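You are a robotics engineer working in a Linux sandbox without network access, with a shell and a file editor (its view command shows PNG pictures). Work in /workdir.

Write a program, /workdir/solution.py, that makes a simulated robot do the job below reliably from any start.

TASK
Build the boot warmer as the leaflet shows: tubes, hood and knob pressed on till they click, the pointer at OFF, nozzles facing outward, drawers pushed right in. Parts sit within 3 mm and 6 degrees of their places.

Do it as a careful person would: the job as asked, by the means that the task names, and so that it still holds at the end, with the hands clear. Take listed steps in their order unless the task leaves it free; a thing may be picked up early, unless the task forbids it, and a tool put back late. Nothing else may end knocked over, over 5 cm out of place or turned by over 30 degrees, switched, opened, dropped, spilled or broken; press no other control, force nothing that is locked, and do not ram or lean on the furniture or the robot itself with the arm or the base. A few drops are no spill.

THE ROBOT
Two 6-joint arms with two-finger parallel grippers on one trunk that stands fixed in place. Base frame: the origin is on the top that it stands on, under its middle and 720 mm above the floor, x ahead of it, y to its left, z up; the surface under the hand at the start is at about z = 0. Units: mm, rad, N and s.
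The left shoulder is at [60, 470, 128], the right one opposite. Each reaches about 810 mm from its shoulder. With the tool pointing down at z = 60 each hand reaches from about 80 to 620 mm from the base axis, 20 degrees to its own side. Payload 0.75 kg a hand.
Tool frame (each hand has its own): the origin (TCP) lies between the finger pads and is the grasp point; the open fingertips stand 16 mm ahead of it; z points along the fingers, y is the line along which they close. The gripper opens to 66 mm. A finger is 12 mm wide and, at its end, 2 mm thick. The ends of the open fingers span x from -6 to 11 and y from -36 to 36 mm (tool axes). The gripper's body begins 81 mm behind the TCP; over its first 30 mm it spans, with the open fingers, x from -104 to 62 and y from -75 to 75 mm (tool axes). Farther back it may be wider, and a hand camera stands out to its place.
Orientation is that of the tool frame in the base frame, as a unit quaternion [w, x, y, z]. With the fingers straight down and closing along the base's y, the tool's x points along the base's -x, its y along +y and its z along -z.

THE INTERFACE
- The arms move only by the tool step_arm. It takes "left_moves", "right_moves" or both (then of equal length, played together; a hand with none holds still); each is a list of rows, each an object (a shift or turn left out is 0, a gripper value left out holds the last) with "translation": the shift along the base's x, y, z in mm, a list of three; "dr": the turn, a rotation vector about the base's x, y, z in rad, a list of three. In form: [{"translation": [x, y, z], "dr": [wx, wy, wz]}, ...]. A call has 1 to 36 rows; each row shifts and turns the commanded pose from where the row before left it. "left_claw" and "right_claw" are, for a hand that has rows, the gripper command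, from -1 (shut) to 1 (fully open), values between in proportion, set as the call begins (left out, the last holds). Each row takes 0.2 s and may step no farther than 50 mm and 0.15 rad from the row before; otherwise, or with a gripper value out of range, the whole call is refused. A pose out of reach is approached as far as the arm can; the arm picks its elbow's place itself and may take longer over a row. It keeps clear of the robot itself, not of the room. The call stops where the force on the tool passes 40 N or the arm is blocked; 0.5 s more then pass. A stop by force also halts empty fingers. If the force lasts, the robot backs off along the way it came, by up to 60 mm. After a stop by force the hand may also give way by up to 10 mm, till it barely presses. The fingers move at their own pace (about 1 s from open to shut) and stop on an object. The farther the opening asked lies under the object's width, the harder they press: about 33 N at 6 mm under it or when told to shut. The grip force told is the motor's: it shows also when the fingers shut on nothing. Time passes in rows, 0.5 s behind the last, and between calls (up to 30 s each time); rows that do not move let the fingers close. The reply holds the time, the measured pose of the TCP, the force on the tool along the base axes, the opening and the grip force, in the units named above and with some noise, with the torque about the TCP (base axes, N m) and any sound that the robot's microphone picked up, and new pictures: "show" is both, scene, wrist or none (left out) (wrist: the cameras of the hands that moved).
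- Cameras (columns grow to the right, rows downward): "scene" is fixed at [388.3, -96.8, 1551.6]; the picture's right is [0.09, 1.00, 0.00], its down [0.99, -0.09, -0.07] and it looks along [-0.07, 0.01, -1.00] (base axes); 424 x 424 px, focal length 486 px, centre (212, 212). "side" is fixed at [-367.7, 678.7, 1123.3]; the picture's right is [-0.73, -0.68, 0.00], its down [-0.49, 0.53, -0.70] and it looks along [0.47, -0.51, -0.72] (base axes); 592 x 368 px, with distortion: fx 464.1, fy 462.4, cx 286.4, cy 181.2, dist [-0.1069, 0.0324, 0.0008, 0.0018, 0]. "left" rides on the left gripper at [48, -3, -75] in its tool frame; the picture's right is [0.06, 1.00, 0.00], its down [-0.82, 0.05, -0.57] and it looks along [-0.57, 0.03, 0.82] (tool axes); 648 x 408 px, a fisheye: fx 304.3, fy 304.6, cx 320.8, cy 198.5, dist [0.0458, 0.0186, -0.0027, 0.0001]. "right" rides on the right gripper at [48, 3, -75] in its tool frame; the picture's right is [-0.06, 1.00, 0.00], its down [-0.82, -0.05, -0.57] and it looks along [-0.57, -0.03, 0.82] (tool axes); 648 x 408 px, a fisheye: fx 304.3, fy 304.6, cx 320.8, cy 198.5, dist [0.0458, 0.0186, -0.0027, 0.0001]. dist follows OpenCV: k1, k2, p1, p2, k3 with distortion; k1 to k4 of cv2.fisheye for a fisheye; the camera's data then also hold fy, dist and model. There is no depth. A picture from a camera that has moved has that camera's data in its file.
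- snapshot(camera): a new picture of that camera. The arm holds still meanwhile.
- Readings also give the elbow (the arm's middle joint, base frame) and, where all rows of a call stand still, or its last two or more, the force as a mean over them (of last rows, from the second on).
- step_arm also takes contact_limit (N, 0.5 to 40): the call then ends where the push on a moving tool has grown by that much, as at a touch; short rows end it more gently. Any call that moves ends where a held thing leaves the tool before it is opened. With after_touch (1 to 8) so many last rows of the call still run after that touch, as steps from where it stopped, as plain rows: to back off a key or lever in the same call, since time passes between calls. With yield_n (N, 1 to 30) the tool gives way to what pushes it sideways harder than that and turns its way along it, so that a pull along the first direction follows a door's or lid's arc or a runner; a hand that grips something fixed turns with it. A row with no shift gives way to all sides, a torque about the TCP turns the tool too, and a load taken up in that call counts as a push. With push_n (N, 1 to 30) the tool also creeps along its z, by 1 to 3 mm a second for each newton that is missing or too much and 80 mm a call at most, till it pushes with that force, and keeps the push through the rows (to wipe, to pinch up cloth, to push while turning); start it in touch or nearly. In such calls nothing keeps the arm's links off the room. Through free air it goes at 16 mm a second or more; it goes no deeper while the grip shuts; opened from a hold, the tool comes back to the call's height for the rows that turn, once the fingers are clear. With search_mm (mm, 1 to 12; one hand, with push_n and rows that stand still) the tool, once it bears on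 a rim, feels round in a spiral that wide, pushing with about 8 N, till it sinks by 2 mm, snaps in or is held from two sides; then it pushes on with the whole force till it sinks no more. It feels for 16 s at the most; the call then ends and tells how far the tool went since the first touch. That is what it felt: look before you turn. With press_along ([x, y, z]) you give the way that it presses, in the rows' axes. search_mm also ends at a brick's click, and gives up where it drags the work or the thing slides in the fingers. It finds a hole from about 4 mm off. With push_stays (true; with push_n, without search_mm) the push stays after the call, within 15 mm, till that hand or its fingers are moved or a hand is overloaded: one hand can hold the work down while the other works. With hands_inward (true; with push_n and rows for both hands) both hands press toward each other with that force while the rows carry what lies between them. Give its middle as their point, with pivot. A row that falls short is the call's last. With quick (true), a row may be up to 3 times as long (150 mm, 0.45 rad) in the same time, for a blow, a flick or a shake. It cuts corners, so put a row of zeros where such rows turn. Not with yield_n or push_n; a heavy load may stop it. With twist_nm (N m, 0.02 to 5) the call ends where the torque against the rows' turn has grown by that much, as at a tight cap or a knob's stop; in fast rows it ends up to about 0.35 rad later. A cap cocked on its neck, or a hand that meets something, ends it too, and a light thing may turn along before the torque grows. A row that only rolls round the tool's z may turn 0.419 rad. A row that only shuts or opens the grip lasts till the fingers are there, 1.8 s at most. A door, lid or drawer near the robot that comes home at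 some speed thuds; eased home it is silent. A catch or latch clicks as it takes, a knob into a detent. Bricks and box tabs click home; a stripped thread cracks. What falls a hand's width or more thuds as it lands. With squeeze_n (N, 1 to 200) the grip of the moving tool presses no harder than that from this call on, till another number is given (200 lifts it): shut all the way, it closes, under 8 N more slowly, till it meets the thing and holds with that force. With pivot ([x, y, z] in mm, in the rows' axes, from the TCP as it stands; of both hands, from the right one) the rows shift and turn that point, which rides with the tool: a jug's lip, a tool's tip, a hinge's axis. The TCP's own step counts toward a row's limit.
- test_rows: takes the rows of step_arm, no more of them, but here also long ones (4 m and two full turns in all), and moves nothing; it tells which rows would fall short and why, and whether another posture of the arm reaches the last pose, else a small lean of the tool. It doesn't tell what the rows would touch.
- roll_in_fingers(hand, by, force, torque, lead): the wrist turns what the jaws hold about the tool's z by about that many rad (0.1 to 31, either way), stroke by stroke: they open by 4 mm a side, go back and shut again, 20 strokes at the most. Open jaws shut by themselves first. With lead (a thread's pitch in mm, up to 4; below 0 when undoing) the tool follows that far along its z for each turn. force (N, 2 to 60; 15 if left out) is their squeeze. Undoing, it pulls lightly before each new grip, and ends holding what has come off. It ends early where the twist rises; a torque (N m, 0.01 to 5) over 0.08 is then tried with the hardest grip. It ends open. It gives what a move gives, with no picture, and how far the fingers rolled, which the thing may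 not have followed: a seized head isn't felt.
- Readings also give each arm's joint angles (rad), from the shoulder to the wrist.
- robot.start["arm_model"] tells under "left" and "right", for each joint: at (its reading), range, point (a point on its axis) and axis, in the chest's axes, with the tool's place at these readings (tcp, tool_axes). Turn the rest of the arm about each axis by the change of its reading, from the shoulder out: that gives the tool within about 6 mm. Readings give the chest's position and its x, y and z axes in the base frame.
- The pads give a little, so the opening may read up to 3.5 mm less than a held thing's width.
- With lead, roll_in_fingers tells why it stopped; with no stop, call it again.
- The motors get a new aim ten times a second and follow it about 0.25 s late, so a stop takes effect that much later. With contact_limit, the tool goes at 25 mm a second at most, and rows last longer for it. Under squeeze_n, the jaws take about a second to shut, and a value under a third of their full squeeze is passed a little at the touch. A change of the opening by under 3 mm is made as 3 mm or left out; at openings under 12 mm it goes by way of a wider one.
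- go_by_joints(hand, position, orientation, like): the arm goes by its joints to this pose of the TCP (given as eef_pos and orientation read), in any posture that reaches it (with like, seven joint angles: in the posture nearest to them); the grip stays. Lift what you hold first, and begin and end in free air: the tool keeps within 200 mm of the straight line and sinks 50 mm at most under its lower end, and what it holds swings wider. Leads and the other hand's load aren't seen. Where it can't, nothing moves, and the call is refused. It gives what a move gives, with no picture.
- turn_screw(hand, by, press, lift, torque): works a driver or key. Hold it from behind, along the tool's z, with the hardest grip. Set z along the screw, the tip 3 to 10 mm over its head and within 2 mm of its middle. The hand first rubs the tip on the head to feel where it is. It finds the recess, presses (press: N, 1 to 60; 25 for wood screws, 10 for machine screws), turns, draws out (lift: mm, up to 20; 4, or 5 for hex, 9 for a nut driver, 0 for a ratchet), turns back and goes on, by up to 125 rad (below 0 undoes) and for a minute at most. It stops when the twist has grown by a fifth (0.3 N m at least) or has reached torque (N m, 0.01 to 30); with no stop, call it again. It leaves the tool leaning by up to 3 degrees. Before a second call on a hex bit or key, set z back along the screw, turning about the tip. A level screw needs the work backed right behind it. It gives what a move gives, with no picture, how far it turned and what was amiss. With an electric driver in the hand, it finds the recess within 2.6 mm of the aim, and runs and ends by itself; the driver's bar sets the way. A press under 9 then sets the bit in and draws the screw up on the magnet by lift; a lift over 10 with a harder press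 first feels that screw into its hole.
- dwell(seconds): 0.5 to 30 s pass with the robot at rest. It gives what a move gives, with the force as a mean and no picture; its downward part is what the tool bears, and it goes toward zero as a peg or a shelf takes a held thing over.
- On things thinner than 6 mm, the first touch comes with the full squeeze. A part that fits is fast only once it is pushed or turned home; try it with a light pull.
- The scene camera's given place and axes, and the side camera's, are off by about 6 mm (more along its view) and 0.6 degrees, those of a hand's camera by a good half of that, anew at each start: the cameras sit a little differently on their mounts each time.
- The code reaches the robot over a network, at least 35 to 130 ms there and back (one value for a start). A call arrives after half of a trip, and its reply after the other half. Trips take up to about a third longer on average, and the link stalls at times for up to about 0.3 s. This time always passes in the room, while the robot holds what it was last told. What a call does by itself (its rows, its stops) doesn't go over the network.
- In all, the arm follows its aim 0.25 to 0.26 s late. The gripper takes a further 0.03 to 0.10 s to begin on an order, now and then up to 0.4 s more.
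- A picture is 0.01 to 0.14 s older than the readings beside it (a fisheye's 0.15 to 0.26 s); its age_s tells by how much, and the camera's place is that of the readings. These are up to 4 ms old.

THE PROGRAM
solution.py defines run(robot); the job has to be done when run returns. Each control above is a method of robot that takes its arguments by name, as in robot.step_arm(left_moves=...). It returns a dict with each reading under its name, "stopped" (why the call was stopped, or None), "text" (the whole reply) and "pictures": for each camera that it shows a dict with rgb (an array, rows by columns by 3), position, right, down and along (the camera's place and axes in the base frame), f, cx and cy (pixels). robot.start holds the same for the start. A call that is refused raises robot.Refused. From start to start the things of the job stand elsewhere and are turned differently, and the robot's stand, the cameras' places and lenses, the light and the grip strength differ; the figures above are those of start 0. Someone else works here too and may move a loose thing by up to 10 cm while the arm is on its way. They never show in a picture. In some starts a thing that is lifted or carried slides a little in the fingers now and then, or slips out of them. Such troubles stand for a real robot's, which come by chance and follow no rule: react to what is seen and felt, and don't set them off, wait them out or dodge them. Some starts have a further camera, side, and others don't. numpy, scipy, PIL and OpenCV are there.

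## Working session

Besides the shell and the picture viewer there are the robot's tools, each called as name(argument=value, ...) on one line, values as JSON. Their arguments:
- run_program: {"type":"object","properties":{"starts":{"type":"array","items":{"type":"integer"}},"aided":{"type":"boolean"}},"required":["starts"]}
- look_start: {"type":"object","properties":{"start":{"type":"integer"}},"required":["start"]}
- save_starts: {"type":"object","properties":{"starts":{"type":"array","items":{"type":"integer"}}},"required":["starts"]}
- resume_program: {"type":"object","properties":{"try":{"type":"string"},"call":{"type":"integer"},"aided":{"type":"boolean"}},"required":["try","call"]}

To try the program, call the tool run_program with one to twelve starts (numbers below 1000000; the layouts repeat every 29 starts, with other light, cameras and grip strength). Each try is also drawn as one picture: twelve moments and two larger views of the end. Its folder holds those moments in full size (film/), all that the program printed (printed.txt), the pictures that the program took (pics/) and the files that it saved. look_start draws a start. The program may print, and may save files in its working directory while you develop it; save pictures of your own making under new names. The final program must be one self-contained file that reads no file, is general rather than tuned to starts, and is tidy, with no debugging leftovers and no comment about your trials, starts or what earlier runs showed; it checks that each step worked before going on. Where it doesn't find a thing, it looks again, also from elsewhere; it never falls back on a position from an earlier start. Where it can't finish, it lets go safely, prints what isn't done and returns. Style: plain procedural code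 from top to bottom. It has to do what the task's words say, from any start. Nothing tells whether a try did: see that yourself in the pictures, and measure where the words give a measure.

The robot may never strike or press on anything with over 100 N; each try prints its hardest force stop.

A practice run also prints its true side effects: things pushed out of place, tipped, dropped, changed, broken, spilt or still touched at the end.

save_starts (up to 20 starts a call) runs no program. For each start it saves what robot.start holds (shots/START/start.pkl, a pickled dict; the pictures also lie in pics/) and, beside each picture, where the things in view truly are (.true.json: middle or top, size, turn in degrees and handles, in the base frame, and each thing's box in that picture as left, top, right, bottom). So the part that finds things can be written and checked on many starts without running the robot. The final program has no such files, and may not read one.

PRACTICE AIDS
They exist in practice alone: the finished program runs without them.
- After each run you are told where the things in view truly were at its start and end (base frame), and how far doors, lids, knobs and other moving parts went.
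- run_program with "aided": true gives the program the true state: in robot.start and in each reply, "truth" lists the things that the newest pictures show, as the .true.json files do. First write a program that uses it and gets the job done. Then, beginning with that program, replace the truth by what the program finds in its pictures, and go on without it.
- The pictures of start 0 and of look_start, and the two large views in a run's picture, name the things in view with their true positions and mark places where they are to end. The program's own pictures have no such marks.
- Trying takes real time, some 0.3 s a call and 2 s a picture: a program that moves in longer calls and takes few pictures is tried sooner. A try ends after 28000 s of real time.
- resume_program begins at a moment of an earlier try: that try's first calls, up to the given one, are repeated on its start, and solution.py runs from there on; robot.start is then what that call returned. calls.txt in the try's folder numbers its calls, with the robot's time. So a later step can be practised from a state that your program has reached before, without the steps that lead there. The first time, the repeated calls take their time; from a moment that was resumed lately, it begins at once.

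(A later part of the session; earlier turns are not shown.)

```bash
cd /workdir; sed -n 1,49p runs/031_start121/out.txt | cut -c1-150; echo ...; sed -n 205,252p runs/031_start121/out.txt | cut -c1-150; cat src/65_find.py
```

```text
   spot nozzle 0.63 [ 93.7 215.3  49.5]
   spot nozzle 0.54 [ 94.  295.3  49.1]
   spot nozzle 0.31 [104.7 215.3  56.8]
   spot drawer 0.47 [-88.  228.3  21.6]
   spot cartridge 0.31 [145.7 144.5  30.2]
   spot cartridge 0.29 [-125.9  382.9   22.1]
   spot nozzle 0.70 [  94.1 -295.4   49.5]
   spot nozzle 0.62 [  13.4 -191.5   24.1]
   spot drawer 0.58 [-129.4 -224.6   21.3]
   spot knob 0.71 [ -38.7 -355.8   18.3]
   spot long tube 0.62 [ 155.6 -444.    17.5]
   spot long tube 0.60 [ 155.6 -444.1   17.4]
   spot short tube 0.72 [  11.9 -477.9   19. ]
   spot long tube 0.48 [  34.5 -498.    17.7]
   spot short tube 0.50 [ 151.8 -473.4   17.7]
   spot short tube 0.46 [ 159.4 -414.3   17.9]
   spot hood 0.31 [-213.9 -619.6   35.7]
   spot hood 0.28 [ 163.9 -489.8   32.9]
   spot cartridge 0.68 [-211.  -327.3   22.1]
   spot cartridge 0.28 [-302.  -610.8   21.1]
   support 0.40 2910 [ 0.1  0.1 -0.   0.1 -0.   0.4] 2
   support 0.45 3993 [-0.1  0.1 -0.   0.3 -0.3 -0.5] 2
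   again drawer 0.44 2193 [ 0.5 -0.2  0.1]
   spot drawer 0.44 [-87.5 228.   21.8]
   support 0.36 5919 [-0.1 -0.   0.1 -0.1 -0.  -0.2] 2
   support 0.36 9117 [-0.   0.1  0.1  0.2 -0.5 -0.1] 2
   again nozzle 0.68 1392 [-0.1 -0.3  0.3]
   again nozzle 0.51 1089 [-0.2 -0.4  0.6]
   again drawer 0.38 2175 [-0.4 -0.1  0.5]
   spot nozzle 0.51 [ 93.8 294.9  49.7]
   spot drawer 0.38 [-88.  227.9  22.3]
   spot cartridge 0.30 [140.8 142.4  32.4]
   spot cartridge 0.30 [-131.7  370.5   21.7]
   spot cartridge 0.26 [-50.5  97.2  72.5]
   support 0.68 6048 [-0.  -0.1  0.1 -0.1 -0.1  0.3] 2
   support 0.59 8529 [-0.  -0.2  0.  -0.3  0.1 -0.3] 2
   again nozzle 0.68 1041 [-0.   0.3  0.1]
   again nozzle 0.68 1281 [-0.  -0.1 -0.1]
   again drawer 0.53 2091 [-0.1  0.2 -0.5]
   again knob 0.62 672 [-0.2  0.4 -0.3]
   again long tube 0.53 1845 [ 0.3 -0.1 -0.1]
   again short tube 0.66 1290 [-0.1  0.1 -0.4]
   again cartridge 0.58 1053 [-0.2  0.   0.1]
   spot drawer 0.53 [-129.5 -224.4   20.8]
   spot cartridge 0.35 [ 150.5 -503.5   14.9]
   spot hood 0.32 [ -3.5 131.2 125.3]
   spot cartridge 0.42 [-15.1 129.2 117.2]
   spot cartridge 0.38 [43.5 97.6 66.5]
== #70 t=342 drawer left cost 0.6 grip 4 from [-88.  227.9  22.3] to seat [ -0.1 108.6  17.2]
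...
      eased [0.4 0.5 1.3] [-0.7  0.2 -0.5] [1. 1. 1.]
   support 0.78 2256 [ 0.   0.1  0.1  0.4  0.3 -0.3] 2
   placed cartridge 0.80 [  0.2   1.  180.   -0.4  -0.9  -0.4] err[ 0.7 -0.4 -0.7] yaw -90/-90 tilt 1/0
   support 0.38 3585 [-0.   0.4  0.   0.8 -0.2 -0.3] 2
   support 0.44 6945 [ 0.2 -0.   0.  -0.4 -0.1 -0.9] 2
   again nozzle 0.61 855 [ 0.5 -0.1  0.1]
   again nozzle 0.52 1179 [ 0.5 -0.3 -0.2]
   spot nozzle 0.51 [ 94.  294.9  49.3]
   support 0.66 4704 [-0.1 -0.2 -0.   0.5  0.7  0.4] 2
   support 0.58 8031 [ 0.  -0.  -0.  -0.   0.5  0. ] 2
   again nozzle 0.75 1077 [ 0.3 -0.1 -0.3]
   again nozzle 0.68 1149 [ 0.1 -1.2 -0.6]
   again knob 0.61 636 [ 0.2  0.  -0.1]
   again long tube 0.58 1359 [0.  0.  0.1]
   again short tube 0.70 1614 [ 0.  -0.3 -0.7]
   spot short tube 0.28 [-289.5 -531.9    5.1]
   spot hood 0.53 [54.8 96.3 93.9]
   support 0.39 4536 [-0.   0.1 -0.2  0.1  0.8  0.4] 2
   support 0.40 7272 [ 0.1  0.2 -0.  -0.3 -0.1 -0.4] 2
   again nozzle 0.63 1137 [-0.2  0.5  0.7]
   again nozzle 0.46 1173 [0.2 0.3 0.4]
   spot nozzle 0.46 [ 94.2 295.3  49.7]
   support 0.68 5601 [-0.1  0.1 -0.   0.2 -0.1  0.1] 2
   support 0.55 10272 [ 0.  -0.1  0.  -0.   0.2 -0.5] 2
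   again nozzle 0.73 1326 [-0.1  0.1 -0.3]
   again nozzle 0.70 1215 [-0.5 -0.1 -0.5]
   again knob 0.67 768 [ 0.1 -0.2 -0.6]
   again long tube 0.55 1629 [ 0.2 -0.1 -0.6]
   again short tube 0.62 1050 [ 0.  -0.  -0.3]
   spot hood 0.37 [ 193.2 -490.3   43.5]
   spot hood 0.30 [-267.8 -556.3   43.6]
   spot hood 0.40 [-15.4  95.8  77.1]
   spot hood 0.33 [-38.2  52.2  99. ]
   spot hood 0.30 [ 65.5  37.2 114.4]
   support 0.33 3573 [ 0.2  0.  -0.1 -0.  -0.1  0.7] 2
   support 0.40 8031 [ 0.1  0.   0.1 -0.2  0.1 -0.1] 2
   again nozzle 0.63 1014 [ 0.1  0.4 -0.1]
   again nozzle 0.58 885 [-0.7  0.1  0.4]
   spot hood 0.54 [-259.6  604.4   39.7]
!! GAVE UP Traceback (most recent call last):
  File "solution.py", line 2137, in run
    fill(work, seats)
    ~~~~^^^^^^^^^^^^^
  File "solution.py", line 2109, in fill
    raise Trouble(f"the {kind.name} could not be fitted")
<run_path>.Trouble: the hood could not be fitted

END #385 t=1183 cpu=325 mem=318 ['hood', 'knob', 'long tube', 'long tube', 'short tube', 'short tube', 'nozzle', 'nozzle', 'nozzle', 'nozzle']


# ---------------------------------------------------------------- finding the parts

CELL, CLEAR_FIT, PALE = 4.0, 0.53, ("white", "grey")


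def uncovered(view, covers):
    """A mask of the pixels that neither the fingers nor these shapes cover."""
    mask = cv2.circle(np.zeros(view.colour.shape[:2], np.uint8), (int(view.lens["cx"]), int(view.lens["cy"])), 350, 1, -1)
    for model, T in [*view.covers, *covers]:
        quads = apply(invert(view.camera) @ T, model.quads)
        quads = quads[quads[..., 2].min(1) > 0]
        rims = np.linspace(quads, np.roll(quads, -1, 1), 4, endpoint=False, axis=2).reshape(-1, 16, 3)
        for rim in np.round(project(view.lens, rims)).astype(np.int32):
            cv2.fillConvexPoly(mask, rim, 0)
    return cv2.erode(mask, np.ones((7, 7)), borderValue=0)


def cue(paint, view):
    """Where a picture speaks for a part of this paint.

    Pale parts stand out from the table only by their edges; for them, the phase holds twice the heading of a level edge.
    """
    soft = cv2.GaussianBlur(view.colour, (0, 0), 0.8)
    match = paint_match(paint, soft)
    if paint not in PALE:
        return np.dstack([match, 0 * match])
    light = np.log(soft[..., 2] + 0.15)
    tangents = np.dstack([cv2.Sobel(light, -1, 0, 1), -cv2.Sobel(light, -1, 1, 0)])
    strength = ramp(norm(tangents), 0.08, 0.45) * cv2.dilate(match, np.ones((5, 5)))
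    at, field = strength > 0, np.zeros(strength.shape, np.complex64)
    pixels = np.argwhere(at)[:, ::-1]
    planes = np.cross(rays(view.lens, pixels), rays(view.lens, pixels + unit(tangents[at]))) @ view.camera[:3, :3].T
    field[at] = -strength[at] * np.exp(2j * np.arctan2(planes[:, 1], planes[:, 0]))
    return cv2.GaussianBlur(np.dstack([field.real, field.imag]), (0, 0), 1.5)


def gather_votes(paint, views, covers, low, high):
    """For each cell of a box, the mean cue of the views that see it."""
    axes = [np.arange(a, b, CELL, dtype=np.float32) for a, b in zip(low, high)]
    cells, total = grid(*axes), 0
    for view in views:
        lines = apply(invert(view.camera).astype(np.float32), cells)
        layers = (np.dstack([cue(paint, view), np.ones(view.colour.shape[:2])]) * uncovered(view, covers)[..., None]).astype(np.float32)
        total = total + sample(layers, project(view.lens, lines)) * ramp(norm(lines), 650, 300)[:, None]
    return ((total[:, 0] + 1j * total[:, 1]) / (total[:, 2] + 0.5)).astype(np.complex64).reshape([len(axis) for axis in axes])


def turn_between(kind, a, b):
    """The least angle between two poses of a part, given the turns that leave it the same."""
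    traces = np.einsum("ij,kij->k", a[:3, :3], (b @ kind.alike)[:, :3, :3])
    return np.arccos(np.clip((traces.max() - 1) / 2, -1, 1))


def resting(kind, up):
    """The pose of a part that rests on the plane z = 0 with this direction up, and its middle over the origin."""
    T = invert(frame(np.zeros(3), up, Y if abs(up[1]) < 0.9 else X))
    T[:3, 3] = -np.r_[apply(T, kind.middle)[:2], apply(T, kind.hull)[:, 2].min()]
    return T


def stencil(kind, T):
    """Points and weights that sum up the votes for a part at T: its top's edges, or its inside against its surroundings."""
    def some(values):
        return values[np.random.default_rng(0).permutation(len(values))[:60]]

    if kind.paint in PALE:
        ends = apply(T, kind.model.ends[kind.model.sharp | kind.model.printed])
        ends = ends[(ends[..., 2].min(1) > ends[..., 2].max() - 3) & (norm(ends[:, 1] - ends[:, 0]) > 10)]
        marks = some(np.array([[*point, np.arctan2(*(b - a)[1::-1])]
                               for a, b in ends for point in np.linspace(a, b, int(norm(b - a) / 2))]))
        return marks[:, :3], np.exp(-2j * marks[:, 3]) / len(marks)
    points, normals = apply(T, kind.points), kind.normals @ T[:3, :3].T
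    within, around = some((points - 3 * normals)[normals[:, 2] > -0.3]), (points + 7 * normals)[np.abs(normals[:, 2]) < 0.8]
    around = some(around[(cKDTree(points).query(around)[0] > 6) & (around[:, 2] > 0.4 * points[:, 2].max())])
    return np.vstack([within, around]), np.r_[np.full(len(within), 1 / len(within)), np.full(len(around), -0.8 / len(around))]


def could_lie(work, kind, T, slack):
    """Whether a part at T rests on something and stays out of all else, if T may be off by slack."""
    points = apply(T, kind.points)
    support, others = support_gap(work, points), nearest(part_cloud(work), points, 15)[0]
    fixed = np.minimum(support, np.minimum(room_gap(work, points) + 8, BENCH_END - points[:, 1]))
    return (fixed < -slack).mean() < 0.06 and (others < 2.5).mean() < 0.15 and min(support.min(), others.min()) < slack


def guesses(work, kind, votes, low, count):
    """Resting poses of a part that match the votes, in up to count groups of one place each, the best first."""
    places = grid(*[low[k] + CELL * np.arange(votes.shape[k]) for k in (0, 1)], [low[2] + 20.0])
    free = (room_gap(work, places) > -8) & (support_gap(work, places + 15 * Z) > 0)
    free &= np.all([norm(places[:, :2] - arm.stand[:2, 3]) > 95 for arm in work.arms.values()], 0)
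    most = np.abs(votes[..., 3:]).max(2)
    promise = (cv2.GaussianBlur(most, (0, 0), 3) - 0.7 * cv2.GaussianBlur(most, (0, 0), 10)).ravel() * free
    likely = np.argsort(-promise)[:3500 if kind.paint in (*PALE, "dark") else 1000]
    places = (places[likely, None] + np.outer([-20, -16, -12, -8, 0, 8], Z)).reshape(-1, 3)
    padded, found = np.pad(votes, 30), []
    strides = np.array(padded.strides) // padded.itemsize
    cells = (np.round((places - low) / CELL).astype(int) + 30) @ strides
    for up in kind.rests:
        rest = resting(kind, up)
        points, weights = stencil(kind, rest)
        for yaw in np.arange(0, 360, 10) * DEG:
            turned = about(2, yaw) @ rest
            if (yaw and turn_between(kind, rest, turned) < 0.15) or (yaw > 3.1 and len(kind.alike) == 2 and abs(up[2]) == 1):
                continue
            offsets = np.round(apply(about(2, yaw), points) / CELL).astype(int) @ strides
            phase = np.exp(-2j * yaw) if kind.paint in PALE else 1
            scores = ((weights * phase).astype(np.complex64) @ padded.take(cells + offsets[:, None])).real
            scores *= 1 - 0.008 * np.maximum(places[:, 2] - low[2] - 12, 0)
            for _ in range(6):
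                best = scores.argmax()
                found.append(Record(score=scores[best], at=places[best], T=pose(places[best]) @ turned))
                scores[norm(places[:, :2] - places[best, :2]) < 25] = 0
    groups = []
    for guess in sorted(found, key=lambda guess: -guess.score):
        near = next((group for group in groups if norm(group[0].at[:2] - guess.at[:2]) < 35), None)
        if not near:
            if len(groups) < count and guess.score > (0.1 if kind.paint in PALE else 0.25) and could_lie(work, kind, guess.T, 9):
                groups.append([guess])
        elif len(near) < (2 if kind in TUBES else 5) and guess.score > 0.7 * near[0].score:
            if all(turn_between(kind, guess.T, other.T) > 0.7 for other in near):
                if kind not in TUBES or abs(guess.T[:3, 2] @ near[0].T[:3, 2]) < 0.8:
                    near.append(guess)
    return groups


def covers_near(work, place, but=None):
    """The base and the parts that may hide something at this place."""
    return [(BASE, work.base)] + [(part.kind.model, part.T) for part in work.parts
                                  if part is not but and norm(part.T[:2, 3] - place[:2]) < 200]


def aim_pointer(T, views):
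    """Turns a knob's pose so that its pointer lies on the white mark, or faces down if there is none to be seen."""
    T = T if T[2, 2] > 0 else T @ pose(17.9 * Z, np.pi * X)
    turns = T @ about(2, np.arange(120) * 3 * DEG)
    points, whiteness = apply(turns, grid(np.arange(3, 13), [-0.7, 0.7], [17.9])), 0
    for view in views:
        colours = sample(view.colour, project(view.lens, apply(invert(view.camera), points)))
        whiteness = whiteness + (colours[..., 1] / (colours[..., 0] + 0.1)).mean(1) * paint_match("red", colours).mean()
    return turns[whiteness.argmax()] if whiteness.max() > 1.15 * np.median(whiteness) else T @ pose(17.9 * Z, np.pi * X)


def slide_tube(kind, T, views, covers, reach, flips=(0,)):
    """Slides a tube along its axis, maybe also end for end, to where its flange and its ends meet edges."""
    shifts, tries = np.outer(np.arange(-reach, reach + 1, 1.5), Z), []
    masks = [uncovered(view, covers) for view in views]
    for flip in flips:
        start, scores = T @ pose(kind.middle, flip * X) @ pose(-kind.middle), np.zeros(len(shifts))
        for view, mask in zip(views, masks):
            line = outline(kind.model, start, Record(**{**vars(view), "covers": []}), 4)
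            if len(line.points):
                pixels = project(view.lens, apply(invert(view.camera) @ start, line.points + shifts[:, None]))
                line = Record(**{key: np.concatenate([value] * len(shifts)) for key, value in vars(line).items()})
                line.pixels = pixels.reshape(-1, 2)
                offset, clear = find_edges(view, line, 1.5)
                scores += ((clear * np.exp(-0.4 * offset ** 2) - 0.3).reshape(len(shifts), -1) * sample(mask, pixels)).sum(1)
        tries.append((scores.max(), start @ pose(shifts[scores.argmax()])))
    return max(tries, key=lambda tried: tried[0])[1]


def likeliest(fits, margin):
    """The first of the fits, unless another gains more by this share of its edges' length."""
    return max(fits, key=lambda found: found.gain + margin * (fits[0].length + 200) * (found is fits[0]))


def fit_part(kind, T, views, covers, spread, reaches):
    """Fits a part to the views, also from the poses that are easily mistaken for the one found; upside down is the least likely."""
    def from_pose(start):
        found = fit(kind.model, start, views, spread, reaches, pose(apply(start, kind.middle)), covers)
        found.gain -= 0.15 * (found.length + 200) * (found.T[2, 2] < -0.7)
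        return found

    found = from_pose(T)
    found = likeliest([found, *[from_pose(found.T @ slip) for slip in kind.slips]], 0.03)
    found.kind, found.views = kind, len(views)
    return found


def measure(work, kind, T, views, but=None, rough=True, most=6):
    """Fits a part that lies about at T to the views that show it best."""
    middle = apply(T, kind.middle)
    covers = covers_near(work, middle, but)
    shown = [len(outline(kind.model, T, view, 12, covers[:1]).points) for view in views]
    views = [views[k] for k in np.argsort(shown)[::-1][:most] if shown[k] > 0.2 * max(shown)]
    if rough or kind is KNOB:
        T = fit(kind.model, T, views, [0.15] * 3 + [6] * 3, (10, 7, 5, 3), pose(middle), covers, 6).T
    if kind in TUBES:
        T = slide_tube(kind, T, views, covers, *((36, (0, np.pi)) if rough else (9,)))
    if kind is KNOB and views:
        T = aim_pointer(T, views)
    if most < 6:
        return fit(kind.model, T, views, [0.05] * 3 + [2.5] * 3, (2.5, 1.5), pose(apply(T, kind.middle)), covers, 5)
    return fit_part(kind, T, views, covers, [0.05] * 3 + [2.5] * 3, (4, 2.5, 1.5))


def measure_again(work, part, views):
    """Fits a known part to new views, searching more widely if it fits poorly where it was."""
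    found = measure(work, part.kind, part.T, views, part, rough=False)
    return found if found.met > 0.6 else likeliest([found, measure(work, part.kind, part.T, views, part)], 0.06)


def level(T):
    return pose([*T[:2, 3], 0], rotvec(T[:3, :3]) * Z)


def fit_support(model, T, views, near, covers):
    """The pose of the base or the board as the views see it around a place; None if it is not there."""
    fits = [fit(model, T, views, [0.006] * 3 + [3] * 3, (*wide, 5, 3, 2, 1.5), pose(near), covers) for wide in ((), (12, 8))]
    lying = [found for found in fits if norm(found.moved[:2]) < 1.2 * DEG and abs(found.moved[5]) < 3.5]
    found = likeliest(lying or fits, 0.03)
    note("   support %.2f" % found.met, found.length, found.moved * [57, 57, 57, 1, 1, 1], len(lying))  #D
    keep(views[-1], model, found.T)  #D
    if found.length > 300 and found.met < 0.3:
        return None
    return found.T if lying and found.length > 300 else T


def follow(known, seen):
    """The new record of a support's pose; a change within the doubt of one sighting is taken up only in part."""
    change = untwist(invert(known) @ level(seen))
    return known @ twist(change * (1 if norm(change * [0, 0, 140, 1, 1, 0]) > 3.5 else 0.3))


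def sight_board(work, views, near):
    seen = fit_support(BOARD, work.board, views, near, covers_near(work, near))
    if seen is not None:
        work.board = follow(work.board, seen)
    return seen


def sight_base(work, views, near, start=None):
    """Measures the base with the tubes that stand on it, and moves the built parts along in the record."""
    tubes = [part for part in work.parts if part.seat and part.kind in TUBES]
    model = shape(*BASE.skins, *[(apply(part.seat.T, rings), paints) for part in tubes for rings, paints in part.kind.model.skins])
    covers = [(part.kind.model, part.T) for part in work.parts if part not in tubes and norm(part.T[:2, 3] - near[:2]) < 260]
    seen = fit_support(model, work.base if start is None else start, views, near, covers)
    if seen is not None:
        before, work.base = work.base, follow(work.base, seen)
        for part in [part for part in work.parts if part.seat]:
            part.T = work.base @ invert(before) @ part.T
    return seen


def sight_fixtures(work, views):
    """Follows the base and the board if they have been moved."""
    before = work.base
    if sight_base(work, views, work.base[:3, 3] + BASE_TOP * Z) is None:
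        turns, shifts = [(0, 1), (0, 1), (0.6, 0.04)], [(130, 6.5), (130, 6.5), (0, 1)]
        starts = [match_landmarks(view, np.eye(4), turns, shifts, False) for view in views]
        sight_base(work, views, work.base[:3, 3] + BASE_TOP * Z, max(starts, key=lambda start: start[1])[0])
    if sight_board(work, views, work.board[:3, 3]) is None:
        work.board = work.base @ invert(before) @ work.board
        sight_board(work, views, work.board[:3, 3])


def add_part(work, found):
    """Takes a fitted part into the record, if it is clear enough and has room there."""
    if found.met > 0.36 and found.views > 1 and could_lie(work, found.kind, found.T, 4):
        work.parts.append(Record(kind=found.kind, T=found.T, met=found.met, seat=None, holds=found.kind.holds))


def is_between(corners, point):
    return (point[:2] > corners[0]).all() and (point[:2] < corners[1]).all()


def spot_parts(work, kinds, views, corners, floor=0):
    """Adds the parts of these kinds that the views show between two corners of the bench, and are not known yet."""
    low, high = np.column_stack([corners, [floor, floor + 30]])
    for paint in dict.fromkeys(kind.paint for kind in kinds):
        alike = [kind for kind in kinds if kind.paint == paint]
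        covers = [(part.kind.model, part.T) for part in work.parts] + [(BASE, work.base)] * (paint == "dark")
        votes, fits = gather_votes(paint, views, covers, low, high + np.ptp(alike[0].hull, axis=0).max() * Z), []
        for kind in alike:
            holders = holder_berths(work, kind) if kind in TUBES else []
            standing = [[place] for place in holders if is_between(corners, place.T[:3, 3])]
            for group in guesses(work, kind, votes, low, 4) + standing:
                best = max((measure(work, kind, guess.T, views, most=4) for guess in group), key=lambda found: found.met)
                if best.met > 0.28:
                    fits.append(measure(work, kind, best.T, views, rough=best.met < 0.55))
        for found in sorted(fits, key=lambda found: (0.3 - found.met) * len(found.kind.points)):
            note("   spot", found.kind.name, "%.2f" % found.met, apply(found.T, found.kind.middle))  #D
            add_part(work, found)


def lacking(work):
    """Forgets the least clear parts of kinds of which too many were found; returns the kinds of which too few were."""
    for kind, count in KINDS:
        for part in sorted((part for part in work.parts if part.kind is kind), key=lambda part: (not part.seat, -part.met))[count:]:
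            work.parts.remove(part)
    return [kind for kind, count in KINDS if sum(part.kind is kind for part in work.parts) < count]


def review(work, corners, count):
    """Looks anew between two corners of the bench: measures the parts there, forgets those that are gone and seeks the lacking."""
    arm = work.arms["left" if corners[:, 1].sum() > 0 else "right"]
    wary = not set(TUBES).isdisjoint(lacking(work))
    work.unseen_height = TALLEST if wary else -100
    try:
        views, doubtful = list(tour(work, arm, bench_spots(work, *corners), count, (250, 380) if wary else (210, 320))), []
    finally:
        work.unseen_height = -100
    if not views:
        return lacking(work)
    sight_fixtures(work, views)
    for part in [part for part in work.parts if not part.seat]:
        if is_between(corners, apply(part.T, part.kind.middle)):
            found = measure(work, part.kind, part.T, views, part)
            note("   again", part.kind.name, "%.2f" % found.met, found.length, apply(found.T, found.kind.middle) - apply(part.T, part.kind.middle))  #D
            part.T, part.met = found.T, found.met
            if found.met < CLEAR_FIT:
                work.parts.remove(part)
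                doubtful.append(found)
    spot_parts(work, lacking(work), views, corners + [[-40], [40]])
    if (corners[0] < [80, 130]).all() and (corners[1] > [-80, -130]).all():
        spot_parts(work, [kind for kind in lacking(work) if kind not in TUBES], views, [[-100, -150], [100, 150]], BASE_TOP - BOARD_TOP)
    for found in doubtful:
        add_part(work, found)
    return lacking(work)


def around(place, reach):
    return np.clip(place[:2] + [[-reach], [reach]], HALVES["right"][0], HALVES["left"][1])


def search_bench(work, kinds):
    """Reviews the halves of the bench in turn while parts of these kinds are lacking."""
    for corners in HALVES.values():
        if set(kinds) & set(lacking(work)):
            review(work, corners, 12)


def take_stock(work):
    """Calibrates the arms and finds the parts."""
    for arm in work.arms.values():
        spot_parts(work, [kind for kind, _ in KINDS], calibrate(work, arm), HALVES[arm.hand])
    work.unseen_height = -100
    lacking(work)
    for part in [part for part in work.parts if part.met < CLEAR_FIT]:
        review(work, around(apply(part.T, part.kind.middle), 90), 5)
    search_bench(work, lacking(work))
```

```bash
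cd /workdir; ls runs/031_start121 runs/031_start121/pics | head -60; cat src/60_calibrate.py; cat dev/logged.py; cat tmp/rp.py
```

```text
runs/031_start121:
calls.txt
check.pkl
film
film.png
keep.pkl
log.pkl
out.txt
pics
printed.txt
solution.py

runs/031_start121/pics:
000_left.json
000_left.png
000_right.json
000_right.png
000_scene.json
000_scene.png
000_side.json
000_side.png
003_scene.json
003_scene.png
004_left.json
004_left.png
005_left.json
005_left.png
007_left.json
007_left.png
008_left.json
008_left.png
010_left.json
010_left.png
011_left.json
011_left.png
013_left.json
013_left.png
014_left.json
014_left.png
016_left.json
016_left.png
017_left.json
017_left.png
019_left.json
019_left.png
020_left.json
020_left.png
022_left.json
022_left.png
023_left.json
023_left.png
025_left.json
025_left.png
026_left.json
026_left.png
030_right.json
030_right.png
031_right.json
031_right.png
033_right.json


# ---------------------------------------------------------------- looking

def park(work, arm):
    rest = rest_posture(arm, np.clip(arm.q[5], -1.5, 1.5))
    if np.abs(arm.q - rest)[:3].max() > 0.15:
        travel(work, arm, rest)


def pose_view(arm, view):
    """Works out from the joints' readings where the camera and the fingers were when the picture was taken."""
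    view.tool = tool_pose(arm, view.q)
    view.camera = view.tool @ arm.mount
    view.covers = finger_covers(view.tool, view.opening)
    return view


def look(arm, reply):
    view = make_view(reply["pictures"][arm.hand], None)
    view.q, view.opening = arm.q, arm.opening
    return pose_view(arm, view)


def viewpoints(work, arm, spots, count, distances):
    """Postures from which the hand's camera sees the spots from many sides, in the order in which to visit them."""
    dice, n = work.dice, 2500
    tilts = about(2, dice.uniform(-np.pi, np.pi, n)) @ about(1, np.pi - dice.uniform(0, 0.95, n))
    cameras = tilts @ about(2, dice.uniform(-np.pi, np.pi, n)) @ about(0, -0.2)
    cameras[:, :3, 3] = spots[dice.integers(len(spots), size=n)] - tilts[:, :3, 2] * dice.uniform(*distances, (n, 1))
    tools = cameras @ invert(arm.mount)
    qs = solve(arm, tools)
    qs = qs[(strain(qs) < 0.4) & (tools[:, 2, 2] < -0.45) & (tools[:, 2, 3] > max(work.unseen_height, 80) + 30)][:250]
    fixed, loose, _ = gaps(work, arm, qs, arm.opening, part_cloud(work))
    qs = qs[np.minimum(fixed, loose.min(1)) > 25]
    cameras = tool_pose(arm, qs) @ arm.mount
    lines = spots - cameras[:, None, :3, 3]
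    column, row = np.moveaxis(project(arm.lens, lines @ cameras[:, :3, :3]) - [arm.lens["cx"], arm.lens["cy"]], -1, 0)
    seen = (np.abs(column) < 270) & (row > -170) & (row < np.where(np.abs(column) < 70, 100, 20))
    worth = seen * ramp(norm(lines), 1.5 * distances[1], 0.8 * distances[1])
    lines, chosen, fresh = unit(lines), [], np.ones(len(qs))
    for _ in range(min(count, len(qs))):
        best = (worth.sum(1) * (0.4 + fresh) * (fresh > 0)).argmax()
        worth *= 1 - seen[best] * (0.45 + 0.5 * ramp(norm(lines - lines[best]), 0.7, 0.15))
        fresh = np.minimum(fresh, norm(qs - qs[best]) / 2)
        chosen.append(qs[best])
    ordered = [arm.q]
    while chosen:
        ordered.append(chosen.pop(norm(np.array(chosen) - ordered[-1]).argmin()))
    return ordered[1:]


def tour(work, arm, spots, count, distances=(250, 380)):
    """Takes pictures of the spots from up to count places, and yields them one by one."""
    park(work, work.arms[OTHER[arm.hand]])
    for q in viewpoints(work, arm, spots, count, distances):
        try:
            yield look(arm, travel(work, arm, q, picture=True))
        except NoWay:
            continue
        except Trouble:
            ease(work, arm)


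# ---------------------------------------------------------------- finding the board and calibrating the arms

def landmarks(with_board):
    """Pairs of points on the base and maybe the board; the first of each pair looks bluer and brighter than the second."""
    def rim(half_x, half_y, z, n):
        corners = rectangle(half_x, half_y, z)
        return np.concatenate([np.linspace(a, b, n + 2)[1:-1] for a, b in zip(corners, np.roll(corners, 1, 0))])

    pairs = [[circle(radius, BASE_TOP, at, 8) for radius in (16.7, other)] for at in SOCKETS for other in (9, 24)]
    pairs += [[rim(80 + side, 130 + side, BASE_TOP, 6) for side in (width, -width)] for width in (4, 11)]
    pairs += [[rim(145 + side, 420 + side, BOARD_TOP, 8) for side in (width, -width)] for width in (5, 14) if with_board]
    return np.concatenate(pairs, 1)


def match_landmarks(view, pivot, turns, shifts, with_board=True):
    """Tries the board turned about pivot and shifted along its axes; gives the pose that matches best, and how well."""
    image = np.log(cv2.GaussianBlur(view.colour[..., 2], (0, 0), 1.2) + 0.05)
    points, best = apply(invert(pivot), landmarks(with_board).reshape(-1, 3)).astype(np.float32), np.eye(4)
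    for scale in (1, 0.35, 0.15):
        axes = [np.arange(-reach, reach + 1e-6, step) * scale for reach, step in (*turns, *shifts)]
        tries = grid(*[axis if scale == 1 else axis[np.sort(np.argsort(np.abs(axis))[:7])] for axis in axes])
        moves = about(0, tries[:, 0]) @ about(1, tries[:, 1]) @ about(2, tries[:, 2])
        moves[:, :3, 3] = tries[:, 3:]
        moves, scores = best @ moves, []
        for some in np.array_split((invert(view.camera) @ pivot @ moves).astype(np.float32), len(moves) // 500 + 1):
            bright, dim = np.split(sample(image, project(view.lens, apply(some, points))), 2, 1)
            scores.append(np.clip(bright - dim, -0.15, 0.4).mean(1))
        best = moves[np.concatenate(scores).argmax()]
    return pivot @ best @ invert(pivot), np.concatenate(scores).max()


def find_board(robot):
    """The board's pose in the robot's frame, roughly, from the fixed cameras."""
    for camera in ("scene", "side" if "side" in robot.start["pictures"] else "scene", "scene"):
        picture = robot.snapshot(camera=camera)["pictures"][camera]
        view = make_view(picture, invert(pose(350 * X)) @ given_camera(picture))
        T, match = match_landmarks(view, np.eye(4), [(0, 1), (0, 1), (0.45, 0.03)], [(200, 8), (240, 8), (0, 1)])
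        if match > 0.14:
            return pose(350 * X) @ T
    raise Trouble("the work board is not to be seen")


def sight_fixture(view, roughly):
    """Measures from the board and the base where the camera was; roughly tells that it is known only to some degrees."""
    T = np.eye(4)
    if roughly:
        T = match_landmarks(view, view.camera, [(0.21, 0.015), (0.21, 0.015), (0.16, 0.04)], [(0, 1), (0, 1), (30, 15)])[0]
    found = fit(FIXTURE, T, [view], [0.03] * 3 + [20] * 3, (8, 6, 4, 2.5, 1.5), pivot=view.camera, spacing=5)
    doubt = 9 * invert(found.firmness + 1e-6 * np.eye(6)) + np.diag(np.square([0.002] * 3 + [0.5] * 3))
    return Record(q=view.q, camera=invert(found.T) @ view.camera, met=found.met, weight=np.linalg.cholesky(invert(doubt)).T)


def adjust(arm, sightings):
    """Finds the joints' offsets, the camera's seat and the arm's stand that explain the sightings best."""
    spread = np.r_[[0.02] * 3, [0.06] * 3, [0.007] * 3, [3] * 3, 0.01, 0.01, 0.025, 25, 25, 10]
    qs = np.array([sighting.q for sighting in sightings])

    def misses(x):
        x = x * spread
        arm.offsets, arm.mount, arm.stand = x[:6], arm.given_mount @ twist(x[6:12]), arm.given_stand @ twist(x[12:])
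        cameras = invert(tool_pose(arm, qs) @ arm.mount)
        return np.array([s.weight @ untwist(camera @ s.camera) for s, camera in zip(sightings, cameras)])

    x, trust = np.zeros(18), np.ones(len(sightings))
    for scale in (100, 30, 10, 5, 4, 3, 3):
        miss = misses(x)
        slopes = np.array([((misses(x + 0.01 * d) - miss) * trust[:, None]).ravel() for d in np.eye(18)]) * 100
        x -= np.linalg.solve(slopes @ slopes.T + np.eye(18), slopes @ (miss * trust[:, None]).ravel() + x)
        trust = 1 / np.sqrt(1 + (norm(misses(x)) / scale) ** 2)
    return norm(misses(x))


def bench_spots(work, low, high):
    """Points of a grid on the free part of the bench."""
    spots = grid(np.arange(low[0], high[0], 30), np.arange(low[1], high[1], 30), [20.0])
    return spots[(room_gap(work, spots) > 0) & (np.abs(spots[:, 1]) < BENCH_END) & (support_gap(work, spots) > -10)]


def calibrate(work, arm):
    """Looks at the base and then all over the arm's half of the bench; returns the pictures."""
    sightings, views = [], []
    for _ in range(3):
        for view in tour(work, arm, grid([-60, 0, 60], [-110, 0, 110], [BASE_TOP]), 6, (230, 330)):
            sighting = max(sight_fixture(view, True), sight_fixture(view, False), key=lambda sighting: sighting.met)
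            views.append(view)
            if sighting.met > 0.4:
                sightings.append(sighting)
                misses = adjust(arm, sightings)
        if len(sightings) >= 4 and (misses < 6).sum() >= 4:
            break
    else:
        raise Trouble(f"the {arm.hand} arm could not be calibrated")
    for view in tour(work, arm, bench_spots(work, *HALVES[arm.hand]), 10):
        sighting = sight_fixture(view, False)
        views.append(view)
        if sighting.met > 0.4:
            sightings.append(sighting)
            adjust(arm, sightings)
    return [pose_view(arm, view) for view in views]


def set_up(work):
    """Parks the arms and finds where they stand, seen from the board."""
    robot = work.robot
    for hand in SIDE:
        picture = robot.start["pictures"][hand]
        mount = invert(read_tool(robot.start, hand)) @ given_camera(picture)
        work.arms[hand] = Record(hand=hand, offsets=np.zeros(6), mount=mount, given_mount=mount, stand=shoulder_of(hand),
                                 lead=np.zeros(6), held=None, lens=make_view(picture, None).lens)
    take_readings(work, robot.start)
    for arm in work.arms.values():
        rest = rest_posture(arm, 0)
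        steer(work, arm, [np.r_[arm.q[0], rest[1:]], rest], opening=66)
    to_board = invert(find_board(robot))
    work.mast = to_board[:3, 3]
    for arm in work.arms.values():
        arm.stand = arm.given_stand = to_board @ shoulder_of(arm.hand)


import pickle,time,traceback,os,glob,resource
np.set_printoptions(precision=1,suppress=True,linewidth=200)
STATE={}
def note(*a):
    open('out.txt','a').write(' '.join(map(str,a))+'\n')
def six(T): return untwist(T)*[57.3,57.3,57.3,1,1,1]
def off(kind,T):
    r=STATE['robot']; ts=r.truth; w=r.work
    B=[t for t in r.truth0 if 'board' in t['name']]
    if not B: return ''
    c=apply(T,kind.middle)+[*B[0]['centre'][:2],0]
    ts=[t for t in ts if kind.name.split()[-1] in t['name'] and kind.name.split()[0] in t['name']]
    if not ts: return 'truth?'
    t=min(ts,key=lambda t:norm(t['centre']-c)); return 'err%s yaw %.0f/%.0f tilt %.0f/%.0f'%(c-t['centre'],np.degrees(np.arctan2(T[1,0],T[0,0])),t['yaw'],np.degrees(np.arccos(np.clip(T[2,2],-1,1))),t['tilt'])
def keep(view,what,T):
    r=STATE['robot']; name=getattr(what,'name',None) or ('board' if what is BOARD else 'base')
    pickle.dump(dict(n=r.n,name=name,T=T,camera=view.camera,tool=view.tool,opening=view.opening,lens=view.lens,jpg=cv2.imencode('.png',np.clip(view.colour*170,0,255).astype(np.uint8))[1] if False else None,
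        pic=r.pics,truth=r.truth,base=r.work.base,parts=[(p.kind.name,p.T) for p in r.work.parts]),open('keep.pkl','ab'))
KN={k.name:k for k,n in KINDS}
def checkpoint(work):
    d=dict(n=work.robot.n,time=work.robot.last['time'],arms={h:dict(vars(a),held=None) for h,a in work.arms.items()},parts=[(p.kind.name,p.T,p.met,work.seats.index(p.seat) if p.seat else None) for p in work.parts],
        rest={k:getattr(work,k) for k in ('board','base','mast','unseen_height','failures')},seats=[(s.fast,s.misfit,s.mended) for s in work.seats],truth0=work.robot.truth0,q=[work.robot.last[h+'_eef_pos'] for h in SIDE])
    pickle.dump(d,open('check.pkl','ab'))
def loads(f):
    f=open(f,'rb')
    while True:
        try: yield pickle.load(f)
        except EOFError: return
def restore(work):
    st=work.robot.start
    if st['time']<1: return False
    best=None
    for f in sorted(glob.glob('/workdir/runs/*/check.pkl')):
        for d in loads(f):
            e=abs(d['time']-st['time'])+np.abs(np.array(d['q'])-[st[h+'_eef_pos'] for h in SIDE]).sum()
            if best is None or e<=best[0]: best=e,d,f
    e,d,f=best; note('restored',f,d['n'],e)
    work.arms={h:Record(**a) for h,a in d['arms'].items()}; vars(work).update(d['rest']); work.robot.truth0=d['truth0']; work.robot.n=d['n']
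    for n,T,met,k in d['parts']:
        p=Record(kind=KN[n],holds=KN[n].holds,T=T,met=met,seat=None if k is None else work.seats[k]); work.parts.append(p)
        if p.seat: p.seat.part=p; p.seat.fast=p.seat.clicks
    for s,v in zip(work.seats,d.get('seats',[])): s.fast,s.misfit,s.mended=v
    take_readings(work,st); return True
def finish(work):
    r=work.robot; note('END #%d t=%.0f cpu=%.0f mem=%.0f'%(r.n,r.last['time'],time.process_time(),resource.getrusage(0).ru_maxrss/1e3),[s.kind.name for s in work.seats if not s.part])
    pickle.dump(r.log,open('log.pkl','wb'))
class Logged:
    def __init__(s,robot):
        s.robot=robot; s.start=robot.start; s.Refused=robot.Refused; s.log=[]; s.n=0; s.last=robot.start; s.pics=0; s.truth=s.truth0=robot.start.get('truth',[]); STATE['robot']=s
    def __getattr__(s,name):
        def f(**k):
            r=getattr(s.robot,name)(**k); s.n+=1; r2=dict(r)
            if 'time' in r: s.last=r
            if r.get('pictures'): s.pics+=1; s.truth=r.get('truth',[])
            if not s.truth0 or not any('board' in t['name'] for t in s.truth0): s.truth0=s.truth
            r2['pictures']={c:dict(p,rgb=None) for c,p in r.get('pictures',{}).items()}
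            s.log.append((name,k,r2))
            extra=[l for l in r['text'].split('\n') if not l.startswith(('left','right','time','chest','stop','hardest','taken','scene','side','pictures')) and l.strip()]
            if extra or r['stopped']: note('   #%d'%s.n,r['stopped'],str(extra)[:200])
            return r
        return f
exec(open('/workdir/dev/run.py').read())
name=sys.argv[1]; log=logof(name); F,P=picsof(name)
class Fake:
    Refused=KeyError
    def __init__(s): s.n=0; s.start=pickle.load(open('/workdir/shots/%s/start.pkl'%name.split('start')[1],'rb'))
    def step_arm(s,**k):
        r=dict(log[s.n][2]); s.n+=1; r['pictures']={h:dict(p,rgb=cv2.imread(F[norm(P-[*p['position'],*p['along'],*p['down']]).argmin()][:-4]+'png')[...,::-1]) for h,p in r.get('pictures',{}).items()}; return r
    def snapshot(s,camera):
        r=dict(log[s.n][2]); s.n+=1; f=sorted(glob.glob(rdir(name)+'/pics/*_scene.png'))[-1]; r['pictures']={camera:dict(r['pictures'][camera],rgb=cv2.imread(f)[...,::-1])}; return r
steps=leaflet_steps(); work=Record(robot=Fake(), arms={}, parts=[], seats=[seat for seats in steps for seat in seats], failures=[],board=np.eye(4), base=np.eye(4), mast=None, unseen_height=175, dice=np.random.default_rng(0))
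set_up(work); views=calibrate(work,work.arms['left']); print(work.robot.n)
spot_parts(work,[k for k,_ in KINDS],views,HALVES["left"]); print([(p.kind.name,round(p.met,2)) for p in work.parts]); sys.exit()
low,high=np.column_stack([HALVES['left'],[0,30]]); votes=gather_votes('dark',views,[(BASE,work.base)],low,high+156*Z)
for g in guesses(work,LONG_TUBE,votes,low,8): print([(round(float(x.score),2),x.at,x.T[2,2].round(1)) for x in g])
i=np.round(([105,385]-low[:2])/CELL).astype(int); print(np.abs(votes[i[0],i[1]])[::3])
sheet([draw(v,[(LONG_TUBE.model,T)],.5) for v in views],4)
```

```bash
cd /workdir; cat src/30_vision.py; sed -n 380,410p runs/031_start123/calls.txt | cut -c1-260
```

```text
# ---------------------------------------------------------------- pictures

BRIGHTNESS = {"black": 0, "dark": 1, "orange": 2, "red": 2, "blue": 2, "ring": 3, "wood": 3, "grey": 4, "white": 5}


def project(lens, points):
    """Pixels of points that are given in the camera's frame."""
    out = np.hypot(points[..., 0], points[..., 1]) + 1e-9
    if lens.get("model") == "fisheye":
        a, k = np.arctan2(out, points[..., 2]), [float(k) for k in lens["dist"]]
        b = a * a
        scale = a * (1 + b * (k[0] + b * (k[1] + b * (k[2] + b * k[3])))) / out
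    else:
        scale = 1 / np.maximum(points[..., 2], 1e-3)
    return np.stack([lens["cx"] + lens["f"] * scale * points[..., 0],
                     lens["cy"] + lens.get("fy", lens["f"]) * scale * points[..., 1]], -1)


def rays(lens, pixels):
    """Directions, in a hand camera's frame, in which it sees these pixels."""
    x, y = (pixels[..., 0] - lens["cx"]) / lens["f"], (pixels[..., 1] - lens["cy"]) / lens["fy"]
    out, a = np.hypot(x, y) + 1e-12, np.linspace(0, 1.6, 800)
    a = np.interp(out, a * np.polyval([*lens["dist"][::-1], 1], a * a), a)
    return np.stack([np.sin(a) * x / out, np.sin(a) * y / out, np.cos(a)], -1)


def sample(image, pixels):
    flat = pixels.reshape(-1, 2).astype(np.float32)
    padded = np.vstack([flat, np.zeros((1000 - len(flat) % 1000, 2), np.float32)]).reshape(-1, 1000, 2)
    values = cv2.remap(image, padded, None, cv2.INTER_LINEAR, borderMode=cv2.BORDER_REPLICATE)
    return values.reshape(-1, *image.shape[2:])[:len(flat)].reshape(pixels.shape[:-1] + image.shape[2:])


def ramp(value, low, high):
    return np.clip((value - low) / (high - low), 0, 1)


def given_camera(picture):
    return frame(picture["position"], np.array(picture["along"]), np.array(picture["down"]))


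def in_picture(view, pixels, margin=3):
    rows, columns = view.colour.shape[:2]
    x, y = pixels[..., 0], pixels[..., 1]
    inside = (x > margin) & (y > margin) & (x < columns - 1 - margin) & (y < rows - 1 - margin)
    return inside & (np.hypot(x - view.lens["cx"], y - view.lens["cy"]) < 350)


def make_view(picture, camera):
    """A picture scaled to its white, with its lens and the camera's pose."""
    rgb = picture["rgb"].astype(np.float32)
    few = rgb[::4, ::4].reshape(-1, 3) + 1
    plain = few[(few.max(1) < 1.32 * few.min(1)) & (few.max(1) < 250) & (few.mean(1) > 0.7 * np.percentile(few.mean(1), 90))]
    cast = np.median(plain / plain.mean(1, keepdims=True), 0) if len(plain) > 200 else np.ones(3)
    colour = (rgb / cast / np.clip(np.percentile(few.max(1), 90), 110, 235)).astype(np.float32)
    lens = {key: picture[key] for key in ("f", "fy", "cx", "cy", "dist", "model") if key in picture}
    return Record(colour=colour, lens=lens, camera=camera, covers=[])


def paint_match(paint, colours):
    """How well colours match a paint, from 0 to 1."""
    red, green, blue = np.moveaxis(colours, -1, 0) + 0.02
    top, low = np.maximum(np.maximum(red, green), blue), np.minimum(np.minimum(red, green), blue)
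    if paint in ("orange", "red"):
        warm = ramp(green / red, 0.72, 0.6) * ramp(blue / red, 0.62, 0.5) * ramp(red, 0.12, 0.2)
        return warm * ramp((green - blue) / (np.abs(red - blue) + 1e-3), *((0.08, 0.16) if paint == "orange" else (0.18, 0.1)))
    if paint == "blue":
        return ramp(blue - 1.2 * red, 0.02, 0.09)
    if paint == "wood":
        return ramp(blue / red, 0.9, 0.82) * ramp(green / red, 0.62, 0.72) * ramp(top, 0.15, 0.25)
    if paint == "grey":
        return ramp(top, 0.2, 0.35) * ramp(low / top, 0.68, 0.8)
    if paint == "white":
        return ramp(top, 0.3, 0.45) * ramp(low / top, 0.62, 0.76)
    return ramp(0.8 * top - low, 0.08, 0) * ramp(top, *{"dark": (0.56, 0.4), "black": (0.7, 0.45), "ring": (0.15, 0.25)}[paint])


def outline(model, T, view, spacing, covers=()):
    """Points along the edges of a shape at pose T that show in the view, spacing pixels apart."""
    to_camera = invert(view.camera) @ T
    eye = invert(to_camera)[:3, 3]
    front = (((eye - model.middles) * model.normals).sum(1) > 0)[model.sides]
    rim = front[:, 0] != front[:, 1]
    edges = np.flatnonzero(rim | (model.sharp | model.printed) & front[:, 0])
    a, b = unit(model.ends[edges, 0] - eye), unit(model.ends[edges, 1] - eye)
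    run = np.r_[0, np.cumsum(norm(a - b))] * view.lens["f"]
    at = np.interp(np.arange(spacing / 2, run[-1], spacing), run, np.arange(len(run)))
    edges, share = edges[np.minimum(at.astype(int), len(edges) - 1)], at % 1
    along = model.ends[edges, 1] - model.ends[edges, 0]
    points = model.ends[edges, 0] + share[:, None] * along
    rim, sides = rim[edges], model.sides[edges]
    inner, outer = np.where(front[edges, :1], sides, sides[:, ::-1]).T
    away = np.where(rim[:, None], model.normals[inner] + model.normals[outer], points - model.middles[inner])
    along = unit(np.where((rim & ~model.sharp[edges])[:, None], np.cross(away, points - eye), along))
    across = unit(np.cross(along, points - eye))
    across *= np.sign((across * away).sum(1))[:, None]
    pixels = project(view.lens, apply(to_camera, points))
    tangent = unit(project(view.lens, apply(to_camera, points + 0.1 * along)) - pixels)
    normal = tangent[:, ::-1] * [1, -1]
    normal *= np.sign(((project(view.lens, apply(to_camera, points + 0.1 * across)) - pixels) * normal).sum(1))[:, None]
    shown = in_picture(view, pixels) & (apply(to_camera, points)[:, 2] > 10)
    facing = (model.normals[np.array([inner, outer])] * unit(eye - points)).sum(-1)
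    shown &= rim | np.where(model.sharp[edges], facing[0] > 0.05, facing.max(0) > 0.25)
    beside = across * (norm(points - eye) / view.lens["f"])[:, None]
    shown[shown] = ~hidden(model, eye, (points + 0.3 * beside * rim[:, None])[shown], 1.5)
    for cover, place in [*view.covers, *covers]:
        to_cover = invert(place) @ T
        probes = apply(to_cover, np.vstack([(points + 3 * beside)[shown], (points - 3 * beside)[shown]]))
        shown[shown] = ~hidden(cover, apply(to_cover, eye), probes, 2.5).reshape(2, -1).any(0)
    found = dict(points=points, pixels=pixels, normal=normal, tangent=tangent, inner=model.paints[inner],
                 outer=np.where(rim & (model.paints[outer] != "black"), "", model.paints[outer]))
    return Record(**{key: value[shown] for key, value in found.items()})


def find_edges(view, line, reach):
    """For each outline point: how far out along its normal the matching edge lies, and how clear that edge is."""
    steps = np.arange(-reach - 2.5, reach + 2.6, 0.5)
    pixels = line.pixels[:, None] + steps[:, None] * line.normal[:, None]
    colour = sum(sample(view.colour, pixels + side * line.tangent[:, None]) for side in (-1, 0, 1)) / 3
    soft, colour = cv2.blur(colour, (3, 1)), colour ** 1.5
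    change = colour[:, 6:-2] - colour[:, 2:-6] + 2 * (colour[:, 5:-3] - colour[:, 3:-5])
    strength = norm(change) / 3.5
    level = np.maximum(colour[:, 8:], colour[:, :-8]).max(2) + 0.08
    score = strength / (strength + 0.12 * level)
    for inner, outer in set(zip(line.inner, line.outer)):
        rows = (line.inner == inner) & (line.outer == outer)
        match = paint_match(inner, soft[rows])
        score[rows] *= 0.15 + 0.85 * match[:, :-8]
        if not outer:
            score[rows] *= 1 - (0.2 if inner in ("white", "grey", "wood") else 0.5) * match[:, 8:]
            if inner == "dark":
                score[rows] *= np.where(change[rows].sum(2) > 0, 1, 0.3)
        elif outer == inner:
            score[rows] *= 0.7 * match[:, 8:]
        else:
            score[rows] *= change[rows].sum(2) * (BRIGHTNESS[outer] - BRIGHTNESS[inner]) > 0
    steps = steps[5:-5]
    low, middle, high = strength[:, :-2], strength[:, 1:-1], strength[:, 2:]
    score = score[:, 1:-1] * (middle >= low) * (middle > high) * in_picture(view, pixels[:, 5:-5], 1)
    best = np.arange(len(score)), (score * np.exp(-0.4 * (steps / reach) ** 2)).argmax(1)
    fine = 0.25 * (low[best] - high[best]) / np.minimum(low[best] - 2 * middle[best] + high[best], -1e-9)
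    return steps[best[1]] + np.clip(fine, -0.25, 0.25), ramp(score[best], 0.1, 0.5)


def fit(model, T, views, spread, reaches=(6, 4, 2.5, 1.5), pivot=None, covers=(), spacing=3):
    """Moves a shape from pose T onto the edges in the views.

    spread tells how far it may turn about and shift along the axes of pivot, which is T unless given.
    The result holds the pose, the share of the edges that were met, how firmly they hold the pose, and the gain:
    the length of edges met beyond chance, by which poses can be compared.
    """
    pivot = T if pivot is None else pivot
    local, moved, prior = invert(pivot) @ T, np.zeros(6), np.diag(1 / np.square(spread))
    firmness, quality, rims = np.zeros((6, 6)), np.zeros(0), np.zeros(0, bool)
    for reach in reaches:
        rows = []
        for view in views:
            line = outline(model, pivot @ twist(moved) @ local, view, spacing, covers)
            if not len(line.points):
                continue
            offset, clear = find_edges(view, line, reach)
            edge = line.pixels + offset[:, None] * line.normal
            camera = invert(pivot) @ view.camera
            ray = rays(view.lens, edge)
            plane = unit(np.cross(ray, rays(view.lens, edge + line.tangent))) @ camera[:3, :3].T
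            plane *= view.lens["f"] / norm(apply(twist(moved) @ local, line.points) - camera[:3, 3])[:, None]
            rows.append((apply(local, line.points), plane, plane @ camera[:3, 3], clear, line.outer != line.inner))
        if not rows:
            break
        points, planes, heights, weights, rims = map(np.concatenate, zip(*rows))
        for scale in np.array([0.7, 0.4, 0.25, 0.2]) * reach + 0.2:
            turned = points @ rot(moved[:3]).T
            miss = ((turned + moved[3:]) * planes).sum(1) - heights
            slopes = np.hstack([np.cross(turned, planes), planes])
            weighted = slopes.T * (weights / (1 + (miss / scale) ** 2) ** 2 * spacing / 3)
            firmness = weighted @ slopes
            step = -np.linalg.solve(firmness + prior, weighted @ miss + prior @ moved)
            moved = np.r_[rotvec(rot(step[:3]) @ rot(moved[:3])), moved[3:] + step[3:]]
        quality = weights * np.exp(-1.75 * (miss / reach) ** 2)
    return Record(T=pivot @ twist(moved) @ local, met=quality[rims].sum() / max(rims.sum(), 1), length=rims.sum() * spacing,
                  gain=(quality - np.where(rims, 0.25, 0.12)).sum() * spacing, firmness=firmness, moved=moved)
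380 799.9 s step_arm
381 800.9 s step_arm
382 802.2 s step_arm
383 803.6 s step_arm
384 811.7 s step_arm
385 813.0 s step_arm
386 814.1 s step_arm
387 815.3 s step_arm
388 816.1 s step_arm
389 818.4 s step_arm
390 819.2 s step_arm
391 820.2 s step_arm
392 821.1 s step_arm
393 822.5 s step_arm
394 832.4 s step_arm
395 837.2 s step_arm
396 841.2 s step_arm
397 841.9 s step_arm
398 842.7 s step_arm
399 843.5 s step_arm
400 844.2 s step_arm
401 845.0 s step_arm
402 845.8 s step_arm
403 849.8 s step_arm
404 850.5 s step_arm
405 852.5 s step_arm
406 853.3 s step_arm
407 855.6 s step_arm
408 856.6 s step_arm
409 858.0 s step_arm
410 859.4 s step_arm
```

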